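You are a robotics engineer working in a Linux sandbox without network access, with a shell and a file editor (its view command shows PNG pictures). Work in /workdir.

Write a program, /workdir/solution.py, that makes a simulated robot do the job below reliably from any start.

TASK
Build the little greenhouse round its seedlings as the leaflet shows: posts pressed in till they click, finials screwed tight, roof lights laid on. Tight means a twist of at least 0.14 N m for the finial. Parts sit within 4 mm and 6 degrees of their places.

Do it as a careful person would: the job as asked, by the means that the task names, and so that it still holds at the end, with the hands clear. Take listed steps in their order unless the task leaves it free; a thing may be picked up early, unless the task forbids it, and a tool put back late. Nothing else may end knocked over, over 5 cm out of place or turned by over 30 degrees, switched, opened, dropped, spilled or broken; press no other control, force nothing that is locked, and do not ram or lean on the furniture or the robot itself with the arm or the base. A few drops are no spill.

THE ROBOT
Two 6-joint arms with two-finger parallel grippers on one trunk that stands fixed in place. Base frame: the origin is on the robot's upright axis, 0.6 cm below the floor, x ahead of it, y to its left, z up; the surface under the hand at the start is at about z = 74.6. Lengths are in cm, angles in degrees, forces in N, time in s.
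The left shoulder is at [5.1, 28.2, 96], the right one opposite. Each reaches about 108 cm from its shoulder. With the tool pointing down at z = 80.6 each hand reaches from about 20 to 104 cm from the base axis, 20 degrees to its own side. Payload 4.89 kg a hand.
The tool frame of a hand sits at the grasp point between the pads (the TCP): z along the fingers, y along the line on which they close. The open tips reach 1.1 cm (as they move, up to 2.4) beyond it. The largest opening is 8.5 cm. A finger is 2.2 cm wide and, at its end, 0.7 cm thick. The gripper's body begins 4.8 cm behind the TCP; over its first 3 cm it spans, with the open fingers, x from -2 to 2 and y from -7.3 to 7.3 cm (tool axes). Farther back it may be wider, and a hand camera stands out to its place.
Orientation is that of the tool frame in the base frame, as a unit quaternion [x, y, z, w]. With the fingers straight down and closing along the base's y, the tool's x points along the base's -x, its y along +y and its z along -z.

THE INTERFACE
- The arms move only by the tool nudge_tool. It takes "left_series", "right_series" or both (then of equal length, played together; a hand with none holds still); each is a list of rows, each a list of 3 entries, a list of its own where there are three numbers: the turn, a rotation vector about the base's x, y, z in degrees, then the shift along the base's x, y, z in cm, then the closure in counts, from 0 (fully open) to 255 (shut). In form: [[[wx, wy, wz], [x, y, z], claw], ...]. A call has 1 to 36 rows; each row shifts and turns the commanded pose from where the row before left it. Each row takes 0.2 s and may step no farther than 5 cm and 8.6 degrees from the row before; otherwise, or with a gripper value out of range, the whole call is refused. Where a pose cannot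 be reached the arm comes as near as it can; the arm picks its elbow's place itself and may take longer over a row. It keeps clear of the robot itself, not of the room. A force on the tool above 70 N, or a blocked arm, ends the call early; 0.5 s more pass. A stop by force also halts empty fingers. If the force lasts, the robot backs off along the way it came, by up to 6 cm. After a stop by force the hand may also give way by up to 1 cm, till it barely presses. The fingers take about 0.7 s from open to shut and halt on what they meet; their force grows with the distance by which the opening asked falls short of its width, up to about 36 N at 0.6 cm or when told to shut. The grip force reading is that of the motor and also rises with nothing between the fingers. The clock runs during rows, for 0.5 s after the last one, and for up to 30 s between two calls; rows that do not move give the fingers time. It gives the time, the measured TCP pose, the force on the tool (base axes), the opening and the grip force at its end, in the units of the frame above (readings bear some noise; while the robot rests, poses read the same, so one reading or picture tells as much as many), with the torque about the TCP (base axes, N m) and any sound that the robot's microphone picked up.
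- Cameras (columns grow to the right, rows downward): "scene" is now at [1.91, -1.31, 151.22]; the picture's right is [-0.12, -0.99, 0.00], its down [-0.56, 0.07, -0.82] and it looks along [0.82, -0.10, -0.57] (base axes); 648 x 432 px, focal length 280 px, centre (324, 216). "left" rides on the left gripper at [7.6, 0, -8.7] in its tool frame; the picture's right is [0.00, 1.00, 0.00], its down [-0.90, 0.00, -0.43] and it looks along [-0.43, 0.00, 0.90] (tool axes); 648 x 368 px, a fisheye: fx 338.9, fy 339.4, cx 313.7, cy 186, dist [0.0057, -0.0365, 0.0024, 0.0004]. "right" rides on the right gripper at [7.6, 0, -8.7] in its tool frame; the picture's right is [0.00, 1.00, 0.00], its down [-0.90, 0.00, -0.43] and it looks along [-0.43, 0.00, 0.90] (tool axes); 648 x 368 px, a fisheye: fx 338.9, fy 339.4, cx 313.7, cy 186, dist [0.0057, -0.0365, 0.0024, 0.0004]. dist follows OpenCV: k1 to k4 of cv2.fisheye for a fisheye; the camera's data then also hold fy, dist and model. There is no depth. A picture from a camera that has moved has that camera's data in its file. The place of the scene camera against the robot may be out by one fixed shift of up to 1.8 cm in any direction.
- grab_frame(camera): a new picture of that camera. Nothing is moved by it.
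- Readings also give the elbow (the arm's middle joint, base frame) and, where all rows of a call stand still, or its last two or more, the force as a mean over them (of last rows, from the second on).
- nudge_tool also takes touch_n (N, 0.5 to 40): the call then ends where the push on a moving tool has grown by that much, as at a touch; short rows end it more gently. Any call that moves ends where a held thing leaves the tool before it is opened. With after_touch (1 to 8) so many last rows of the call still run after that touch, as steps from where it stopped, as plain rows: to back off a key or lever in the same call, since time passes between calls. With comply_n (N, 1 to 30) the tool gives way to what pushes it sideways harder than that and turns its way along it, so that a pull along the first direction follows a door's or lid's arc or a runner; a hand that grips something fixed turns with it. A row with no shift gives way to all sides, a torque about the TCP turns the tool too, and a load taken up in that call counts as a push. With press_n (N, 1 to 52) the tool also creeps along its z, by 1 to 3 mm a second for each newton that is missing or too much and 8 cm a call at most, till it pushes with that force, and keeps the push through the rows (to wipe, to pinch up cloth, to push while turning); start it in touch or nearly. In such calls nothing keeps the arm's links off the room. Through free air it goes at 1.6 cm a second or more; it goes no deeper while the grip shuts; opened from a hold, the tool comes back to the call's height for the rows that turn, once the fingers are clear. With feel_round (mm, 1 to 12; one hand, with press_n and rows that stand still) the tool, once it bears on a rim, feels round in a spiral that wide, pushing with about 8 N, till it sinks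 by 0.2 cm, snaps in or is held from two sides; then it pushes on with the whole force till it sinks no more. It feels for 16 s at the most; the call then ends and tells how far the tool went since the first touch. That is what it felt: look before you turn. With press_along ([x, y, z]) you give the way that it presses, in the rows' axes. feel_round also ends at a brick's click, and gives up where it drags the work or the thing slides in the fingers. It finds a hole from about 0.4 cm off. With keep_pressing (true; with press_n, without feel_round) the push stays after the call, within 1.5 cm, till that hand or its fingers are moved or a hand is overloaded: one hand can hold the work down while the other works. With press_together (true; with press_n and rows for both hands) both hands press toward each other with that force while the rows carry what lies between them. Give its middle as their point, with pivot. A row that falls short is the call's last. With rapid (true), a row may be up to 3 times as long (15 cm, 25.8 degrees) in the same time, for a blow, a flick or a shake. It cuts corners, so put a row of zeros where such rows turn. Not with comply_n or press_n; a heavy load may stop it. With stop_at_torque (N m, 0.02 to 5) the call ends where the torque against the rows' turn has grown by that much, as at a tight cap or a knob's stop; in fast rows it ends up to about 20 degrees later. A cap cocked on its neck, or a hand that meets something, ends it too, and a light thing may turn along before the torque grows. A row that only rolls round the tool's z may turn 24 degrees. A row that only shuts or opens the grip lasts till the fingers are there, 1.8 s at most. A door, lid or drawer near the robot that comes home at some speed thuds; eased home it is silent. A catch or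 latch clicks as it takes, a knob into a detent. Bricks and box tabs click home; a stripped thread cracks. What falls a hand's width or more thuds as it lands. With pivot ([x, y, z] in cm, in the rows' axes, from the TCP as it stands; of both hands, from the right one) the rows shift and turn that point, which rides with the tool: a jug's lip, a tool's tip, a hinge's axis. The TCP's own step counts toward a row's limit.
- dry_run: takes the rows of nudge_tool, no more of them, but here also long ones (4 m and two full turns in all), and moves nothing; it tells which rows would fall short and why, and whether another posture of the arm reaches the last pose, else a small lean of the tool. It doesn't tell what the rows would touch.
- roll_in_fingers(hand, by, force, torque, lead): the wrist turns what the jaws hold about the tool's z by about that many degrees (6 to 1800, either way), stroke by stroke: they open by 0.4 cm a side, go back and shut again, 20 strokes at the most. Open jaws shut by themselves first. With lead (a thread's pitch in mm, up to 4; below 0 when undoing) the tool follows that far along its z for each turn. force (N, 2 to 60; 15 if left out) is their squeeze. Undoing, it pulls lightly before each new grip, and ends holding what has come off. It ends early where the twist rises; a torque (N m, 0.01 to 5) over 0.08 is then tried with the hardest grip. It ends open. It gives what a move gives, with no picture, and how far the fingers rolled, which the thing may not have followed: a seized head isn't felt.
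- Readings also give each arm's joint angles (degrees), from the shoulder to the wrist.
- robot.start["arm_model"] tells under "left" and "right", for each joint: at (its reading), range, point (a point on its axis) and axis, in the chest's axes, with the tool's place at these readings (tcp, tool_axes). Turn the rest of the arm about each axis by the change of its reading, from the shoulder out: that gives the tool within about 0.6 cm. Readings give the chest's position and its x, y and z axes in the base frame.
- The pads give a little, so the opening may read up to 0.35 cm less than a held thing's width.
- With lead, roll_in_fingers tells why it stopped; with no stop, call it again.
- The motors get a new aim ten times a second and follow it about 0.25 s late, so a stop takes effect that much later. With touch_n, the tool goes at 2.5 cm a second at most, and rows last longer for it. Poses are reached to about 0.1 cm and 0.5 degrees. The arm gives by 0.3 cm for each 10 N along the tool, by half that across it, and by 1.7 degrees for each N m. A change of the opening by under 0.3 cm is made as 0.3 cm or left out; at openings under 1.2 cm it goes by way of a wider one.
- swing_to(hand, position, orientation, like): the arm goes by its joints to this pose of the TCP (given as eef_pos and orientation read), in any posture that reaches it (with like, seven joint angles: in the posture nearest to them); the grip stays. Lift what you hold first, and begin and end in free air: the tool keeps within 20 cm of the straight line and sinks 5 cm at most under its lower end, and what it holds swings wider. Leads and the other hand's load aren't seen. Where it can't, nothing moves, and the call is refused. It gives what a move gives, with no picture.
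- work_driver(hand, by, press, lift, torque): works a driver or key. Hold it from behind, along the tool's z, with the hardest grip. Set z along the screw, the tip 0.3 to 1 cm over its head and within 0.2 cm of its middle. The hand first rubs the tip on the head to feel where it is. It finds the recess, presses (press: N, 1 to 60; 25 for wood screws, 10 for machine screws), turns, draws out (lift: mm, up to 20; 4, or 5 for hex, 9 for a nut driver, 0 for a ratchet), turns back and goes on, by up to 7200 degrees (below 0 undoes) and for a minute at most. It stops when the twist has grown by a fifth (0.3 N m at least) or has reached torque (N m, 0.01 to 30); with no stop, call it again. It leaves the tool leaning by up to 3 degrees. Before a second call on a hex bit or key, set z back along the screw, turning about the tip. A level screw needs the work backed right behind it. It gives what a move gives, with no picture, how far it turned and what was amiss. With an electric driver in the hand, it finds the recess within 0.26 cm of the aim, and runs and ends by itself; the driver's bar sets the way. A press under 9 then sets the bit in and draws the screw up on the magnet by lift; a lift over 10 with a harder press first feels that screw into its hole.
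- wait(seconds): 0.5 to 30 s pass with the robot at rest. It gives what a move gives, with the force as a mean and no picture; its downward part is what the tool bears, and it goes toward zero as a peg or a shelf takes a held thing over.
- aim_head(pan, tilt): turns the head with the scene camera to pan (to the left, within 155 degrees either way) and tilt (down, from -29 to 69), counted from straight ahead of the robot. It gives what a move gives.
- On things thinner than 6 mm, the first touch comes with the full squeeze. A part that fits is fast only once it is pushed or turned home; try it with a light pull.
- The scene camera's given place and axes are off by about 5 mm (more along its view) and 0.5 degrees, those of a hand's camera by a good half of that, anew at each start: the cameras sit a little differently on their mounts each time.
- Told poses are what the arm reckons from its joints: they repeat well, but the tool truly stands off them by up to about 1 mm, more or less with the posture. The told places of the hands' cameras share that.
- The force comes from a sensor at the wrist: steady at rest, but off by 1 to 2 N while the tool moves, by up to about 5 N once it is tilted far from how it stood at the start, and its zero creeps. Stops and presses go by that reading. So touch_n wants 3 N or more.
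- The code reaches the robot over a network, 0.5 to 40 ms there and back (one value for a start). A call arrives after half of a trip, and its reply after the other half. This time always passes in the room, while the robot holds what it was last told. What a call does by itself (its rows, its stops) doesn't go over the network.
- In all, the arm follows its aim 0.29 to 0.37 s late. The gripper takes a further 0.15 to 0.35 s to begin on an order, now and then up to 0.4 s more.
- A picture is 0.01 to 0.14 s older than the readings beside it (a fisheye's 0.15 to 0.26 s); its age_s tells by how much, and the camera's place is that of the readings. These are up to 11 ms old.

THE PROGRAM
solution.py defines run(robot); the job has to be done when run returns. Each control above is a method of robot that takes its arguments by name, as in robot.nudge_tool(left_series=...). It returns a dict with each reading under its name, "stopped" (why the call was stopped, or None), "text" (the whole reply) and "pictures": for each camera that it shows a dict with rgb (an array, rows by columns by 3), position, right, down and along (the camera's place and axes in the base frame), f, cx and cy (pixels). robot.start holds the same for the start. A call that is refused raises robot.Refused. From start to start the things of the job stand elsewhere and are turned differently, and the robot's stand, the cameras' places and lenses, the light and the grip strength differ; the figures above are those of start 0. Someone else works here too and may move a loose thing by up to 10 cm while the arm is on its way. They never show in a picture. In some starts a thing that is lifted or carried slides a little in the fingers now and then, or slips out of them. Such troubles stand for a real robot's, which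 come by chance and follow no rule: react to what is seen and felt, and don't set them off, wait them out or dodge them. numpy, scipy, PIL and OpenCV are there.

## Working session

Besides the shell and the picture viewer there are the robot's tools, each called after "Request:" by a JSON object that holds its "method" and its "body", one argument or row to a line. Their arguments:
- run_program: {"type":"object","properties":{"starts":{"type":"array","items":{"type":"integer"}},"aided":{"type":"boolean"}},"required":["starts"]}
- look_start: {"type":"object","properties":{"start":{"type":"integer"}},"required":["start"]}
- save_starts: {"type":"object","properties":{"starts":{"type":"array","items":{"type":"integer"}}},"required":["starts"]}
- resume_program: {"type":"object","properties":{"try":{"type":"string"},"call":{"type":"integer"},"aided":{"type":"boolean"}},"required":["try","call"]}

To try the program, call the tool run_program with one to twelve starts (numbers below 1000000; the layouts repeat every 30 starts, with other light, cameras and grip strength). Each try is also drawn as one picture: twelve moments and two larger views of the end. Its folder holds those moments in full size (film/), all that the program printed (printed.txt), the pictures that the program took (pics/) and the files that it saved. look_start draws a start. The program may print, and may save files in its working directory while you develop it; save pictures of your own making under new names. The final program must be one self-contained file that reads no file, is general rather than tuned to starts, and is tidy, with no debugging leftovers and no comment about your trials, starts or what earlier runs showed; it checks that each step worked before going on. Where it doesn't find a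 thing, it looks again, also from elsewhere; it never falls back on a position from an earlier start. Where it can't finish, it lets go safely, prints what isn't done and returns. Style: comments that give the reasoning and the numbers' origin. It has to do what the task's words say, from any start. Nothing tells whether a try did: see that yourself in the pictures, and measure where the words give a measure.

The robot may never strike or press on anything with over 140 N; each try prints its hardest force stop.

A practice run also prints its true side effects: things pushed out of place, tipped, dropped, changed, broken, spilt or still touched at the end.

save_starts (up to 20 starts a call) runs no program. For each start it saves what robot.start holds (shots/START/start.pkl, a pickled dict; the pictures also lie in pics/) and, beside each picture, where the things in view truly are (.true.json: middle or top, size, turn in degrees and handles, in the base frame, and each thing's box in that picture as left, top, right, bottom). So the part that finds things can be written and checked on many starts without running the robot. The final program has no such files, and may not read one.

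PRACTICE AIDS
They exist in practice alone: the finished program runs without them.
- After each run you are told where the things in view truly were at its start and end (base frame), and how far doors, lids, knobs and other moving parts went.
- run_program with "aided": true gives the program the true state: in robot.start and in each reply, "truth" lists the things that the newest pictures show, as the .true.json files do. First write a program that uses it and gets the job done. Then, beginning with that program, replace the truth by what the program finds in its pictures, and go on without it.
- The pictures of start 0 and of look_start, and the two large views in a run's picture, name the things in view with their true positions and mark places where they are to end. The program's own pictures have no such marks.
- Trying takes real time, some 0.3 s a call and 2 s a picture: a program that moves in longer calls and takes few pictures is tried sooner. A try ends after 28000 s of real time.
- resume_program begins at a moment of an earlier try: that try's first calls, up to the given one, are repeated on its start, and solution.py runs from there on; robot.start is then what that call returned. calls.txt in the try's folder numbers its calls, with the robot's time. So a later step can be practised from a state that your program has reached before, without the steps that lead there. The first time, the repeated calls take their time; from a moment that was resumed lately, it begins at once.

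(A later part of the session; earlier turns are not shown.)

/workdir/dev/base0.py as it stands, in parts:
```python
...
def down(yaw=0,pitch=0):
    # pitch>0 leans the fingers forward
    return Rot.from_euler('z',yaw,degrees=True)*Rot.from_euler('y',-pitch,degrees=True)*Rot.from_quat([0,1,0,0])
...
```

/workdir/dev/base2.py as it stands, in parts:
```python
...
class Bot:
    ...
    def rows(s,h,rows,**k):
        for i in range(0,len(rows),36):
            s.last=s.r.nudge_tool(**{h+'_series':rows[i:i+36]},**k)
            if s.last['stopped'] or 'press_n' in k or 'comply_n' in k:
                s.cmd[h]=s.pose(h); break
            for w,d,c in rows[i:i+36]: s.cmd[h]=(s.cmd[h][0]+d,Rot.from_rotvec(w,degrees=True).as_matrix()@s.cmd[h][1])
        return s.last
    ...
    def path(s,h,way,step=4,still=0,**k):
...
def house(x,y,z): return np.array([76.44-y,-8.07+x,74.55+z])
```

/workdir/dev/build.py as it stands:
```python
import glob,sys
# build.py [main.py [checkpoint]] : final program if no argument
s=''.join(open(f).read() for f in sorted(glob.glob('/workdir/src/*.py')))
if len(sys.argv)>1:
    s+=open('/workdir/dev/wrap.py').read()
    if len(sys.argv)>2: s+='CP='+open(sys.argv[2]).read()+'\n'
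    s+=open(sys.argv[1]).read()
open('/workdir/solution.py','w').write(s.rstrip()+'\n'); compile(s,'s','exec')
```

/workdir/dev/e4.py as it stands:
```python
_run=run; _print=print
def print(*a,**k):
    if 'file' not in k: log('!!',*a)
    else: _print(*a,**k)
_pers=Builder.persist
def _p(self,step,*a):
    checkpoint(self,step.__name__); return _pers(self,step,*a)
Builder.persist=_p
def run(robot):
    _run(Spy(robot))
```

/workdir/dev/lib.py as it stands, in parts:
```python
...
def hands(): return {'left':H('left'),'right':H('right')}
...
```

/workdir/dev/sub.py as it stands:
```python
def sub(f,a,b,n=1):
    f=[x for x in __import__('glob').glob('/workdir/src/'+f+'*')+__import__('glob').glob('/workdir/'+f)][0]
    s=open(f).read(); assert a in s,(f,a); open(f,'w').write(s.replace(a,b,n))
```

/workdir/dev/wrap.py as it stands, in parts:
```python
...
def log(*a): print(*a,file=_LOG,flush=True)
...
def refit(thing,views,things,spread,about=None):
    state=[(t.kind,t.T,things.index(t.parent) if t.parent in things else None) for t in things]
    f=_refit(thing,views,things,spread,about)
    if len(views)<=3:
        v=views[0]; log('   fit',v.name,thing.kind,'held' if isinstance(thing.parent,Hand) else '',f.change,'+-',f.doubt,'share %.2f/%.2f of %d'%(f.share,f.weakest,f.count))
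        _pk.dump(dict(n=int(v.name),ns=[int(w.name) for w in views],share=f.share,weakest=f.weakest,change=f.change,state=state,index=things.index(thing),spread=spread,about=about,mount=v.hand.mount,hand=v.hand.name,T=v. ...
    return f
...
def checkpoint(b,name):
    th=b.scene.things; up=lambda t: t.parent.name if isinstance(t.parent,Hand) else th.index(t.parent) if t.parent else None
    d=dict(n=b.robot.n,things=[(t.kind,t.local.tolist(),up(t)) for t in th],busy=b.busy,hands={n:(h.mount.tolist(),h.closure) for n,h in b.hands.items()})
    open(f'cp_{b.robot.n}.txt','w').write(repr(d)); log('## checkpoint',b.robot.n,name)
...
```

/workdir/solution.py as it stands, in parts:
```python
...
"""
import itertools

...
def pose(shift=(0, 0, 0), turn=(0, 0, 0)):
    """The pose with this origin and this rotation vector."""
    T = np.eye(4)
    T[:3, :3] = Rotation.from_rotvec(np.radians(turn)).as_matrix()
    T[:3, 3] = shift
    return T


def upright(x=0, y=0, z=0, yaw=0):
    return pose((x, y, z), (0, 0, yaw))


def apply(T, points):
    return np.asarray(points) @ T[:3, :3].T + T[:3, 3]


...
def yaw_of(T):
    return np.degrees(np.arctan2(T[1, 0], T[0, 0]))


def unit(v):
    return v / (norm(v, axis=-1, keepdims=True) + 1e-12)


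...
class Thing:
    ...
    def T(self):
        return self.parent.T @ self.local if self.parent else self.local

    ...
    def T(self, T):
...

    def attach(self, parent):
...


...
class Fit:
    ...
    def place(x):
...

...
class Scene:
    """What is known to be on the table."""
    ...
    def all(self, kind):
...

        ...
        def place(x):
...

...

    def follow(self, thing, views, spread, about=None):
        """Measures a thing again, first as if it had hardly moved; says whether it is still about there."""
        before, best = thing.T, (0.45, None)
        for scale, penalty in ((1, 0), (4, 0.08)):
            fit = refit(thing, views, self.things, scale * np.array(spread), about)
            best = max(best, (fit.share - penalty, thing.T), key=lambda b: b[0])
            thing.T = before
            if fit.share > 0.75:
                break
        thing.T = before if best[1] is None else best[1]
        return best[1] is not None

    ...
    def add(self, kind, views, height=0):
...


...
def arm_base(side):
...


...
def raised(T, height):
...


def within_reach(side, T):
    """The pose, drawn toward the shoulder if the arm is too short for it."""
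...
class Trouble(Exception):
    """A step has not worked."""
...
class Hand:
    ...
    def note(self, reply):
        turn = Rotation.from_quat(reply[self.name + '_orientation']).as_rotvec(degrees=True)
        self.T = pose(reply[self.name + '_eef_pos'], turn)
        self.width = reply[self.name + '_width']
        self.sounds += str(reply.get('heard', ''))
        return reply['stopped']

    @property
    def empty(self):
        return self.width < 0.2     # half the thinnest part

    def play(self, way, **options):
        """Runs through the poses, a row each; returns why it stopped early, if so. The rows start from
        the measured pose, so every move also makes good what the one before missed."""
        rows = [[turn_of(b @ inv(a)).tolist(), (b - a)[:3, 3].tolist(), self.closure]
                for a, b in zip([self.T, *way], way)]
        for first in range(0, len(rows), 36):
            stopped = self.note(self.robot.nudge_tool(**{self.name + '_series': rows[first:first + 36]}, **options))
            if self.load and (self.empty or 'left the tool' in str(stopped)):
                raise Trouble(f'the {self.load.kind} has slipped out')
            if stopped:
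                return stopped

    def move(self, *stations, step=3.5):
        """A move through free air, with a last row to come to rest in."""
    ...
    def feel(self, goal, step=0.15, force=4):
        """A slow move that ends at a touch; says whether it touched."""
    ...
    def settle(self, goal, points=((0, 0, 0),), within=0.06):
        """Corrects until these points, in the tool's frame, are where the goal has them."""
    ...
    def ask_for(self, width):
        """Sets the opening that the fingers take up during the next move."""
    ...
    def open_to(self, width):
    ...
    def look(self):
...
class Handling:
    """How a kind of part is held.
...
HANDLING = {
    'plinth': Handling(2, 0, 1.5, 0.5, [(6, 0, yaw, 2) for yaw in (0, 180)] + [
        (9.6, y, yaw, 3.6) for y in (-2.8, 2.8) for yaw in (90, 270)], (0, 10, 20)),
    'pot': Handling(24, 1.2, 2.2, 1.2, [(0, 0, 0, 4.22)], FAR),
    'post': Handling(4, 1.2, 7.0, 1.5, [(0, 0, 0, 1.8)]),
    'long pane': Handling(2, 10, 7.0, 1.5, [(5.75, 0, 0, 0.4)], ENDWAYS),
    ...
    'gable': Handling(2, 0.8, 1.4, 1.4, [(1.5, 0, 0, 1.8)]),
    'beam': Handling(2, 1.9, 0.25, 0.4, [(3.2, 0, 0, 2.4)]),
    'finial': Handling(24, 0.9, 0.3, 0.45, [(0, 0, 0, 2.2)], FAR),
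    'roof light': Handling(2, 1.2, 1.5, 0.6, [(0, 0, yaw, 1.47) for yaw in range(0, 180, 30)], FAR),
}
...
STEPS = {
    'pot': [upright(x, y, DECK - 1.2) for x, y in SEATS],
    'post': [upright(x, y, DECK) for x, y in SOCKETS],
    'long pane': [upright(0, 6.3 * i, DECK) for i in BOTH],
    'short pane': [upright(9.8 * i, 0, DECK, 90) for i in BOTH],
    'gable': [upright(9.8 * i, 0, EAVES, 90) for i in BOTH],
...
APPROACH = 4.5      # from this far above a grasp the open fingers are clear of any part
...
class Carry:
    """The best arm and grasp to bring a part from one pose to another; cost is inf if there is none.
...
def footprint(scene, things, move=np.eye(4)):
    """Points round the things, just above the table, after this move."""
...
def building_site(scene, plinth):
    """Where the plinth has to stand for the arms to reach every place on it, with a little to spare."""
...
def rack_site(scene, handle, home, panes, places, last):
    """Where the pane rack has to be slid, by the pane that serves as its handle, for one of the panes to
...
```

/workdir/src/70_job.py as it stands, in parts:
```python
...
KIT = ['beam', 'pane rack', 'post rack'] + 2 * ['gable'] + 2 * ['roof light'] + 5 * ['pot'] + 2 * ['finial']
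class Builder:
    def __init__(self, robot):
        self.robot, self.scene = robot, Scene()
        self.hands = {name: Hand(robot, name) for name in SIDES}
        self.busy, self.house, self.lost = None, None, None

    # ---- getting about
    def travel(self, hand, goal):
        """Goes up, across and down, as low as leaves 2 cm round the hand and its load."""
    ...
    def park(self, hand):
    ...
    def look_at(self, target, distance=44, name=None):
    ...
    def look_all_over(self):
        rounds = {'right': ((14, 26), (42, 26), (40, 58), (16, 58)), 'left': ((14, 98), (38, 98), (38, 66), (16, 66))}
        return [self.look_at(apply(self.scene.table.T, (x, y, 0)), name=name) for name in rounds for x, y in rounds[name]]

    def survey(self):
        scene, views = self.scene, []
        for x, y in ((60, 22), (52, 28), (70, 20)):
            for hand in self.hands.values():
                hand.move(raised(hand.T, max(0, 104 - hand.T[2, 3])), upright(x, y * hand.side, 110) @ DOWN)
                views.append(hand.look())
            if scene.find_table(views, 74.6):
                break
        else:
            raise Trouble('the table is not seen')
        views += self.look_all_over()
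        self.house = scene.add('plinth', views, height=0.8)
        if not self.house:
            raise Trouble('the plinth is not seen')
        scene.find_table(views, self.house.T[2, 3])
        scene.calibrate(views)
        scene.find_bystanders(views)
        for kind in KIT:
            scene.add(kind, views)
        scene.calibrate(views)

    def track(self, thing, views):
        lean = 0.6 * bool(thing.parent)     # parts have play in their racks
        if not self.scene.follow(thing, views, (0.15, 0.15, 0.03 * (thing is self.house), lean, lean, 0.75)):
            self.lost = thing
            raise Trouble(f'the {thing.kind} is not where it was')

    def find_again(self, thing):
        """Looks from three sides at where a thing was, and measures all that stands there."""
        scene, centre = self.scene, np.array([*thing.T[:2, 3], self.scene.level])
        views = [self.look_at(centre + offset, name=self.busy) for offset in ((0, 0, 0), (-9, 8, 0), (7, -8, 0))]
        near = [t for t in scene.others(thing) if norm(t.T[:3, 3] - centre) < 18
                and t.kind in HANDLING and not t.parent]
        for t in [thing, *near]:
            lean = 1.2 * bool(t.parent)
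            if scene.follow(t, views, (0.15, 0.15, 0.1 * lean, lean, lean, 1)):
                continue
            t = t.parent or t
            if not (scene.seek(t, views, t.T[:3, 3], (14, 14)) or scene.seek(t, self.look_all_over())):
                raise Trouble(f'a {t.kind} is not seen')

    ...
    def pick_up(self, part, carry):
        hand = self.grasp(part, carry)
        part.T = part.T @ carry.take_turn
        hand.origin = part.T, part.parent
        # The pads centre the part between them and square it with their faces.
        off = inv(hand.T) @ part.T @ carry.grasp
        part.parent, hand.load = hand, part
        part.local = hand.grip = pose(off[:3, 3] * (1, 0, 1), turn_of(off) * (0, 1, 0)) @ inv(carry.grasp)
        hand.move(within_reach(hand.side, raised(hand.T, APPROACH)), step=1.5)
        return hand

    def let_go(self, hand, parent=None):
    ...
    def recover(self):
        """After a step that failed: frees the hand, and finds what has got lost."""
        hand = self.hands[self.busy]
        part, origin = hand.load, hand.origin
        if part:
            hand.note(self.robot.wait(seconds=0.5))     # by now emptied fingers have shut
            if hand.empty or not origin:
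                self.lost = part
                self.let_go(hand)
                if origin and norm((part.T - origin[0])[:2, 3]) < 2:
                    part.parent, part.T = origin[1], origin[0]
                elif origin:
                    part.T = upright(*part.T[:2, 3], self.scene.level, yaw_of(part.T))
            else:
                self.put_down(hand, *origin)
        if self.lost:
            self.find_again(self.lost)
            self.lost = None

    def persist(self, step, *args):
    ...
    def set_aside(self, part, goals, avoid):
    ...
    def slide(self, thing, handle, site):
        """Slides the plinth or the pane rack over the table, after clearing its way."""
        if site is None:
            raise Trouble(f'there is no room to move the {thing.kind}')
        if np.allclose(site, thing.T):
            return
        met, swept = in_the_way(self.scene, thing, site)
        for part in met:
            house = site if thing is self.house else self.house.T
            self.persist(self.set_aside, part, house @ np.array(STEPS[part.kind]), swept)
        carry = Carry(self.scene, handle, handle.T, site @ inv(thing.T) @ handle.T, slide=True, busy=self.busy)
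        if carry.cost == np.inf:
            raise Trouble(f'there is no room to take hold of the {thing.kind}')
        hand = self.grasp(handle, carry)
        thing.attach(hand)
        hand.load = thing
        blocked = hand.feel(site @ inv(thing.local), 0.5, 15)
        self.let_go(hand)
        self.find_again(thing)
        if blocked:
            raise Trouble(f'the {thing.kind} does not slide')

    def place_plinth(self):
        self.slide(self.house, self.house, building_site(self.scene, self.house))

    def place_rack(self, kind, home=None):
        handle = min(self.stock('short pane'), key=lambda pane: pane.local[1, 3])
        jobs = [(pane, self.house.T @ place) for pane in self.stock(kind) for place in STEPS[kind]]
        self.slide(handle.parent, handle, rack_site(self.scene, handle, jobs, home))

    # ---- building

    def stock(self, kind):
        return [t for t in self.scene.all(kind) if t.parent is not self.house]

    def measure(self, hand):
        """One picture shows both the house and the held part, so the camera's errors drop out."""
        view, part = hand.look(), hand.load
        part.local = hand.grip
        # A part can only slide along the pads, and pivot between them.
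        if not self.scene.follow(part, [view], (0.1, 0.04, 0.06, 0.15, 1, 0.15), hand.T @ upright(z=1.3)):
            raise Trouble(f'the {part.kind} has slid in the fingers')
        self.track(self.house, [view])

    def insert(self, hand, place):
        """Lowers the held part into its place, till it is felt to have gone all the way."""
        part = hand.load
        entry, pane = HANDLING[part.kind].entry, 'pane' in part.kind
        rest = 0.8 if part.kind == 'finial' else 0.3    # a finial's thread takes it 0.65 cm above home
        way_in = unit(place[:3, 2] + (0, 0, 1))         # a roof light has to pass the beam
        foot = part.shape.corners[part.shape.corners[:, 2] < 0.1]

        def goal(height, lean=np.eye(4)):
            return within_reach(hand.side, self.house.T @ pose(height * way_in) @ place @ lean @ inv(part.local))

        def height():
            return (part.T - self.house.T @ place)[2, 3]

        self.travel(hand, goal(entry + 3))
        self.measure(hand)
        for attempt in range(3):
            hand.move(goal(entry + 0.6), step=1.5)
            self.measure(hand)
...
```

```bash
cd /workdir && python - <<'E'
import sys; sys.path.insert(0,'dev')
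from sub import sub
sub('40','''    def follow(self, thing, views, spread, about=None):
        """Measures a thing again, first as if it had hardly moved; says whether it is still about there."""
        before, best = thing.T, (0.45, None)
        for scale, penalty in ((1, 0), (4, 0.08)):
            fit = refit(thing, views, self.things, scale * np.array(spread), about)
            best = max(best, (fit.share - penalty, thing.T), key=lambda b: b[0])
            thing.T = before
            if fit.share > 0.75:
                break
''','''    def follow(self, thing, views, spread, about=None, sags=()):
        """Measures a thing again, and says whether it is still about there. Unless it matches as if it had
        hardly moved, it is also tried lower by the `sags`, and with a wider spread."""
        before, best = thing.T, (0.45, None)
        for sag, scale, penalty in ((0, 1, 0), *[(sag, 1, 0.08) for sag in sags], (0, 4, 0.1)):
            thing.T = upright(z=-sag) @ before
            fit = refit(thing, views, self.things, scale * np.array(spread), about)
            best = max(best, (fit.share - penalty, thing.T), key=lambda b: b[0])
            if best[0] > 0.78:
                break
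''')
sub('50','''        for first in range(0, len(rows), 36):
            stopped = self.note(self.robot.nudge_tool(**{self.name + '_series': rows[first:first + 36]}, **options))
''','''        for first in range(0, len(rows), 36):
            stopped = self.order('nudge_tool', **{self.name + '_series': rows[first:first + 36]}, **options)['stopped']
''')
sub('50','''        self.sounds += str(reply.get('heard', ''))
        return reply['stopped']
''','''        self.sounds += str(reply.get('heard', ''))

    def order(self, control, **arguments):
        try:
            reply = getattr(self.robot, control)(**arguments)
        except self.robot.Refused as refusal:
            raise Trouble(f'the robot refuses: {refusal}') from None
        self.note(reply)
        return reply
''')
s=open('src/70_job.py').read()
a=s.index("    def place_plinth(self):")
s=s[:a]+'''    def place_plinth(self):
        self.slide(self.house, self.house, building_site(self.scene, self.house))

    def place_rack(self, kind, places):
        spare = self.stock('short pane')
        racked = [pane for pane in spare if pane.parent]
        if not racked or not all(pane.parent for pane in self.stock(kind)):
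            return
        handle = min(racked, key=lambda pane: pane.local[1, 3])
        rack = handle.parent
        home = self.homes.get(rack, rack.T)
        self.slide(rack, handle, rack_site(self.scene, handle, home, self.stock(kind), self.house.T @ places, len(spare) == 1))

    # ---- building

    def stock(self, kind):
        return [t for t in self.scene.all(kind) if t.parent is not self.house]

    def measure(self, hand, gauged=False):
        """One picture shows both the house and the held part, so the camera's errors drop out."""
        view, part, here = hand.look(), hand.load, hand.T
        part.local = hand.grip
        # A part can only pivot between the pads and slide along them, which its weight makes it do downward.
        pads = here @ upright(z=1.3)
        pads[:3, 0] = unit(np.cross(pads[:3, 1], (0, 0, 1)))
        pads[:3, 2] = np.cross(pads[:3, 0], pads[:3, 1])
        sag, sags = (0.01, ()) if gauged else (0.12, (0.35, 0.7, 1.05))
        if not self.scene.follow(part, [view], (0.1, 0.04, sag, 0.15, 1, 0.15), pads, sags):
            raise Trouble(f'the {part.kind} has slid in the fingers')
        if not self.scene.follow(self.house, [view], self.play_of(self.house)):
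            # Close up, the play between the roof's parts can spoil the match.
            hand.move(within_reach(hand.side, raised(here, 12)))
            self.track(self.house, [hand.look()])
            hand.move(here, step=2)

    def insert(self, hand, place):
        """Lowers the held part into its place, till it is felt to have gone all the way."""
        part = hand.load
        entry, pane = HANDLING[part.kind].entry, 'pane' in part.kind
        gauged = part.kind not in ('pot', 'roof light')                 # these two have play to spare
        rest = {'finial': 0.77, 'pot': 0.6}.get(part.kind, 0.3)         # a finial's thread takes it 0.6 above home
        way_in = unit(place[:3, 2] + (0, 0, 1))                         # a roof light has to pass the beam
        foot = part.shape.corners[part.shape.corners[:, 2] < 0.1]

        def goal(height, lean=np.eye(4)):
            return within_reach(hand.side, self.house.T @ pose(height * way_in) @ place @ lean @ inv(part.local))

        def height():
            return (part.T - self.house.T @ place)[2, 3]

        self.travel(hand, goal(entry + 3))
        for _ in range(3):
            self.measure(hand)
            if gauged:
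                # The camera looks along the way that parts slide in the fingers. So the part is first stood
                # on the rim beside its place: that tells how low it hangs, and how far it has to go.
                hand.move(goal(entry + 1.4, upright(y=0.68)), step=1.5)
                if hand.feel(goal(entry - 0.6, upright(y=0.68))):
                    log('gauge', part.kind, height() - entry)
                    part.T = raised(part.T, entry - height())
                    hand.grip = part.local
            hand.move(goal(entry + 0.6), step=1.5)
            self.measure(hand, gauged)
            hand.settle(goal(entry + 0.4), apply(part.local, foot))
            if pane:
                # A pane has 1 mm of play along its length. So the corner that is seen dips into its groove
                # with room to spare, and is pushed lightly home there before the other one comes down.
                hand.move(goal(entry + 0.25, dipped(part, -0.17, 0.8)))
                if not hand.feel(goal(entry - 0.4, dipped(part, -0.17, 0.8))) or height() < entry + 0.25:
                    hand.move(goal(entry - 0.4, dipped(part, 0.1, 0.8)))
                    hand.feel(goal(entry - 0.5, dipped(part, 0.1, 0)))
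                    if not hand.feel(goal(entry - 0.8)) or height() < entry - 0.3:
                        hand.feel(goal(0.5), 0.5, 8)
            elif not hand.feel(goal(entry - 0.6)):
                hand.feel(goal(-0.5))
            # A firmer push gets past chamfers and friction; failing that, the hand feels round for the way in.
            # A pane that stands on a post would only pivot in the fingers.
            for _ in range(0 if pane and height() > entry - 0.3 else 3):
                before = height()
                log('height', height())
                if before > 0.3:
                    hand.feel(goal(-0.8), 0.3, 10)
                if before - height() < 0.15:
                    break
            if height() > rest and not pane:
                hand.play([hand.T] * 2, press_n=8, feel_round=3, press_along=[0, 0, -1])
                hand.move(raised(hand.T, 0.5))      # takes off the 8 N that the arm has given way to
                hand.feel(raised(hand.T, -entry - 0.8), 0.2, 6)
            log('height', height())
            if height() < rest + 0.3 * (not gauged):
                return
            hand.move(goal(entry + 3), step=1.5)
        raise Trouble(f'the {part.kind} does not go in')

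    def press_home(self, hand):
        for force in (22, 32, 40):
            if 'snap' not in hand.sounds:
                hand.feel(raised(hand.T, -3), 0.25, force)
        # Without a click it is drawn out again, unless it holds against that light pull.
        if 'snap' not in hand.sounds and not hand.feel(raised(hand.T, 2), 0.2, 3):
            raise Trouble('the post does not click')

    def screw_tight(self, hand):
        """The thread has six turns of 1 mm, so a twist that rises before five are done means a jam."""
        part, start, turns = hand.load, hand.T, 0
        hand.load = None
        for _ in range(10):
            # 0.2 N m leaves the wrist sensor's error of 0.03 well above the 0.14 asked for.
            reply = hand.order('roll_in_fingers', hand=hand.name, by=800, force=20, torque=0.2, lead=1)
            turns += reply['fingers rolled'] / 360
            tight = 'torque asked for' in str(reply['stopped'])
            hand.ask_for(hand.width)
            if hand.empty or tight:
                break
            hand.settle(raised(start, 0.15 - 0.1 * min(turns, 6)), within=0.08)
        if not hand.empty and not (tight and turns > 5):
            for _ in range(4):
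                if hand.order('roll_in_fingers', hand=hand.name, by=-900, force=30, lead=-1)['stopped']:
                    break
            hand.open_to(0)
        hand.load = part
        if not (tight and turns > 5):
            raise Trouble('the finial does not screw tight')

    def inspect(self, hand, part, place):
        """Looks from the side, where a part that rides up at one end shows it; in doubt, from more sides."""
        views = []
        for offset in ((0, 15 * hand.side, 0), (-12, 0, 0), (0, -15 * hand.side, 0)):
            part.local = place
            views.append(self.look_at(apply(part.T, part.shape.middle) + offset, 27, hand.name))
            self.scene.follow(self.house, views, self.play_of(self.house))
            log('inspect', part.kind)
            seen = self.scene.follow(part, views, (0.05, 0.05, 0.15, 0.5, 1, 0.3))
            off = apply(part.local, part.shape.corners) - apply(place, part.shape.corners)
            # The least that a part can ride up on is a gable's lip, 0.65 cm high.
            if seen and norm(off.mean(0)) < 0.36 and norm(off, axis=1).max() < 0.6:
                part.local = place
                return
        part.attach(None)
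        self.lost = part
        raise Trouble(f'the {part.kind} does not sit right')

    def install(self, kind, place):
        def best():
            goal, parts = self.house.T @ place, self.stock(kind)
            there = [part for part in parts if norm((part.T - goal)[:2, 3]) < 2.5]      # one that sits wrong
            return min(((Carry(self.scene, part, part.T, goal, building=True, busy=self.busy), part)
                        for part in there or parts), key=lambda pair: pair[0].cost)

        carry, part = best()
        if carry.cost == np.inf and not part.parent:
            self.set_aside(part, [self.house.T @ place], footprint(self.scene, [self.house]))
            carry, part = best()
        if carry.cost == np.inf:
            self.lost = part
            raise Trouble(f'the {kind} cannot be brought to its place')
        hand = self.pick_up(part, carry)
        hand.sounds = ''
        self.insert(hand, place @ carry.put_turn)
        if kind == 'post':
            self.press_home(hand)
        if kind == 'finial':
            self.screw_tight(hand)
        self.let_go(hand, self.house)
        part.local = place
        if kind not in ('post', 'finial'):
            self.inspect(hand, part, place)

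    def build(self):
        self.persist(self.survey)
        self.persist(self.place_plinth)
        for kind, places in self.to_do.items():
            if kind != 'pot':
                # The far places come first: nothing is in front of them yet, and the rack may still be turned.
                places.sort(key=lambda place: -norm((self.house.T @ place)[:3, 3] - arm_base(1)))
            while places:
                if 'pane' in kind:
                    self.persist(self.place_rack, kind, np.array(places))
                self.persist(self.install, kind, places[0])
                del places[0]

    def finish(self):
        """Puts down what a hand may still hold, and takes the hands clear."""
        hand = self.hands[self.busy]
        with contextlib.suppress(Trouble):
            self.recover()
        with contextlib.suppress(Trouble):
            if hand.load:
                hand.feel(raised(hand.T, -30), 0.5)
                self.let_go(hand)
        with contextlib.suppress(Trouble):
            self.park(hand)


def dipped(pane, shift, rise):
    """A pane shifted along its length, with its hind corner raised."""
    half = pane.shape.corners[:, 0].max()
    return pose((half + shift, 0, 0), (0, np.degrees(rise / (2 * half)), 0)) @ upright(-half)


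def run(robot):
    builder = Builder(robot)
    try:
        builder.build()
        print('The greenhouse is built.')
    except GivenUp as trouble:
        left = ', '.join(f'{len(places)} x {kind}' for kind, places in builder.to_do.items() if places)
        print(f'Not finished, since {trouble}. Still to be fitted: {left}.')
    builder.finish()
'''
open('src/70_job.py','w').write(s)
sub('00','import itertools','import contextlib\nimport itertools')
sub('70','''        self.busy, self.house, self.lost = None, None, None
''','''        self.busy, self.house = 'left', None
        self.lost = None    # a thing that has to be found again before the work goes on
        self.homes = {}     # where things stood before they were slid
        self.to_do = {kind: list(places) for kind, places in STEPS.items()}
''')
sub('70','''    def track(self, thing, views):
        lean = 0.6 * bool(thing.parent)     # parts have play in their racks
        if not self.scene.follow(thing, views, (0.15, 0.15, 0.03 * (thing is self.house), lean, lean, 0.75)):
''','''    def play_of(self, thing):
        """How far off a thing is likely to be. What doesn't stand on the table top may also lean."""
        lean = 0.6 * (thing.T[2, 3] > self.scene.level + 0.4)
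        return np.array([0.15, 0.15, 0.03 * (thing is self.house), lean, lean, 0.75])

    def track(self, thing, views):
        if not self.scene.follow(thing, views, self.play_of(thing)):
''')
sub('70','''            lean = 1.2 * bool(t.parent)
''','''            lean = 2 * self.play_of(t)[3]
''')
sub('70','''        hand.move(within_reach(hand.side, raised(hand.T, APPROACH)), step=1.5)
        return hand
''','''        # A pane that sits wrong in the house has to be drawn out of its grooves.
        lift = APPROACH if hand.origin[1] else max(APPROACH, HANDLING[part.kind].entry + 1)
        hand.move(within_reach(hand.side, raised(hand.T, lift)), step=1.5)
        return hand
''')
sub('70',"hand.note(self.robot.wait(seconds=0.5))","hand.order('wait', seconds=0.5)")
sub('70','''        thing.attach(hand)
        hand.load = thing
''','''        self.homes.setdefault(thing, thing.T)
        thing.attach(hand)
        hand.load = thing
''')
sub('70','''        if blocked:
''','''        if blocked or norm((thing.T - site)[:3, 3]) > 1.2 or abs(yaw_of(inv(site) @ thing.T)) > 6:
''')
sub('70','''        scene, views = self.scene, []
''','''        scene = self.scene = Scene()
        views, self.busy = [], 'left'
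''')
sub('70','''        for kind in KIT:
            scene.add(kind, views)
''','''        missing = [kind for kind in KIT if not scene.add(kind, views)]
        if missing:
            views += self.look_all_over()
        for kind in missing:
            if not scene.add(kind, views):
                raise Trouble(f'a {kind} is not seen')
''')
sub('70','''        rounds = {'right': ((14, 26), (42, 26), (40, 58), (16, 58)), 'left': ((14, 98), (38, 98), (38, 66), (16, 66))}
        return [self.look_at(apply(self.scene.table.T, (x, y, 0)), name=name) for name in rounds for x, y in rounds[name]]
''','''        """Pictures of the whole table, each time from somewhat other places."""
        rounds = {'right': ((14, 26), (42, 26), (40, 58), (16, 58)), 'left': ((14, 98), (38, 98), (38, 66), (16, 66))}
        corner = self.scene.table.T @ upright(*next(self.outlooks))
        return [self.look_at(apply(corner, (x, y, 0)), name=name) for name in rounds for x, y in rounds[name]]
''')
sub('70','''        self.to_do = {''','''        self.outlooks = itertools.cycle(((0, 0), (6, -12), (-6, 12)))
        self.to_do = {''')
sub('70','''        self.robot, self.scene = robot, Scene()
''','''        self.scene = Scene()
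''')
sub('60',"Handling(2, 1.9, 0.25, 0.4,","Handling(2, 1.9, 0.15, 0.4,")
sub('60',"Handling(24, 0.9, 0.3, 0.45,","Handling(24, 0.9, 0.15, 0.45,")
sub('60',"Handling(2, 1.2, 1.5, 0.6,","Handling(2, 1.2, 1.38, 0.65,")
s=open('dev/wrap.py').read()
s=s.replace("b.robot.n","b.hands['left'].robot.n").replace("""open(f'cp_{b.hands['left'].robot.n}.txt','w')""","""open('cp_%d.txt'%d['n'],'w')""")
open('dev/wrap.py','w').write(s)
E
python dev/build.py dev/e4.py; python -m pyflakes solution.py 2>/dev/null | head
```

```text
(no output)
```

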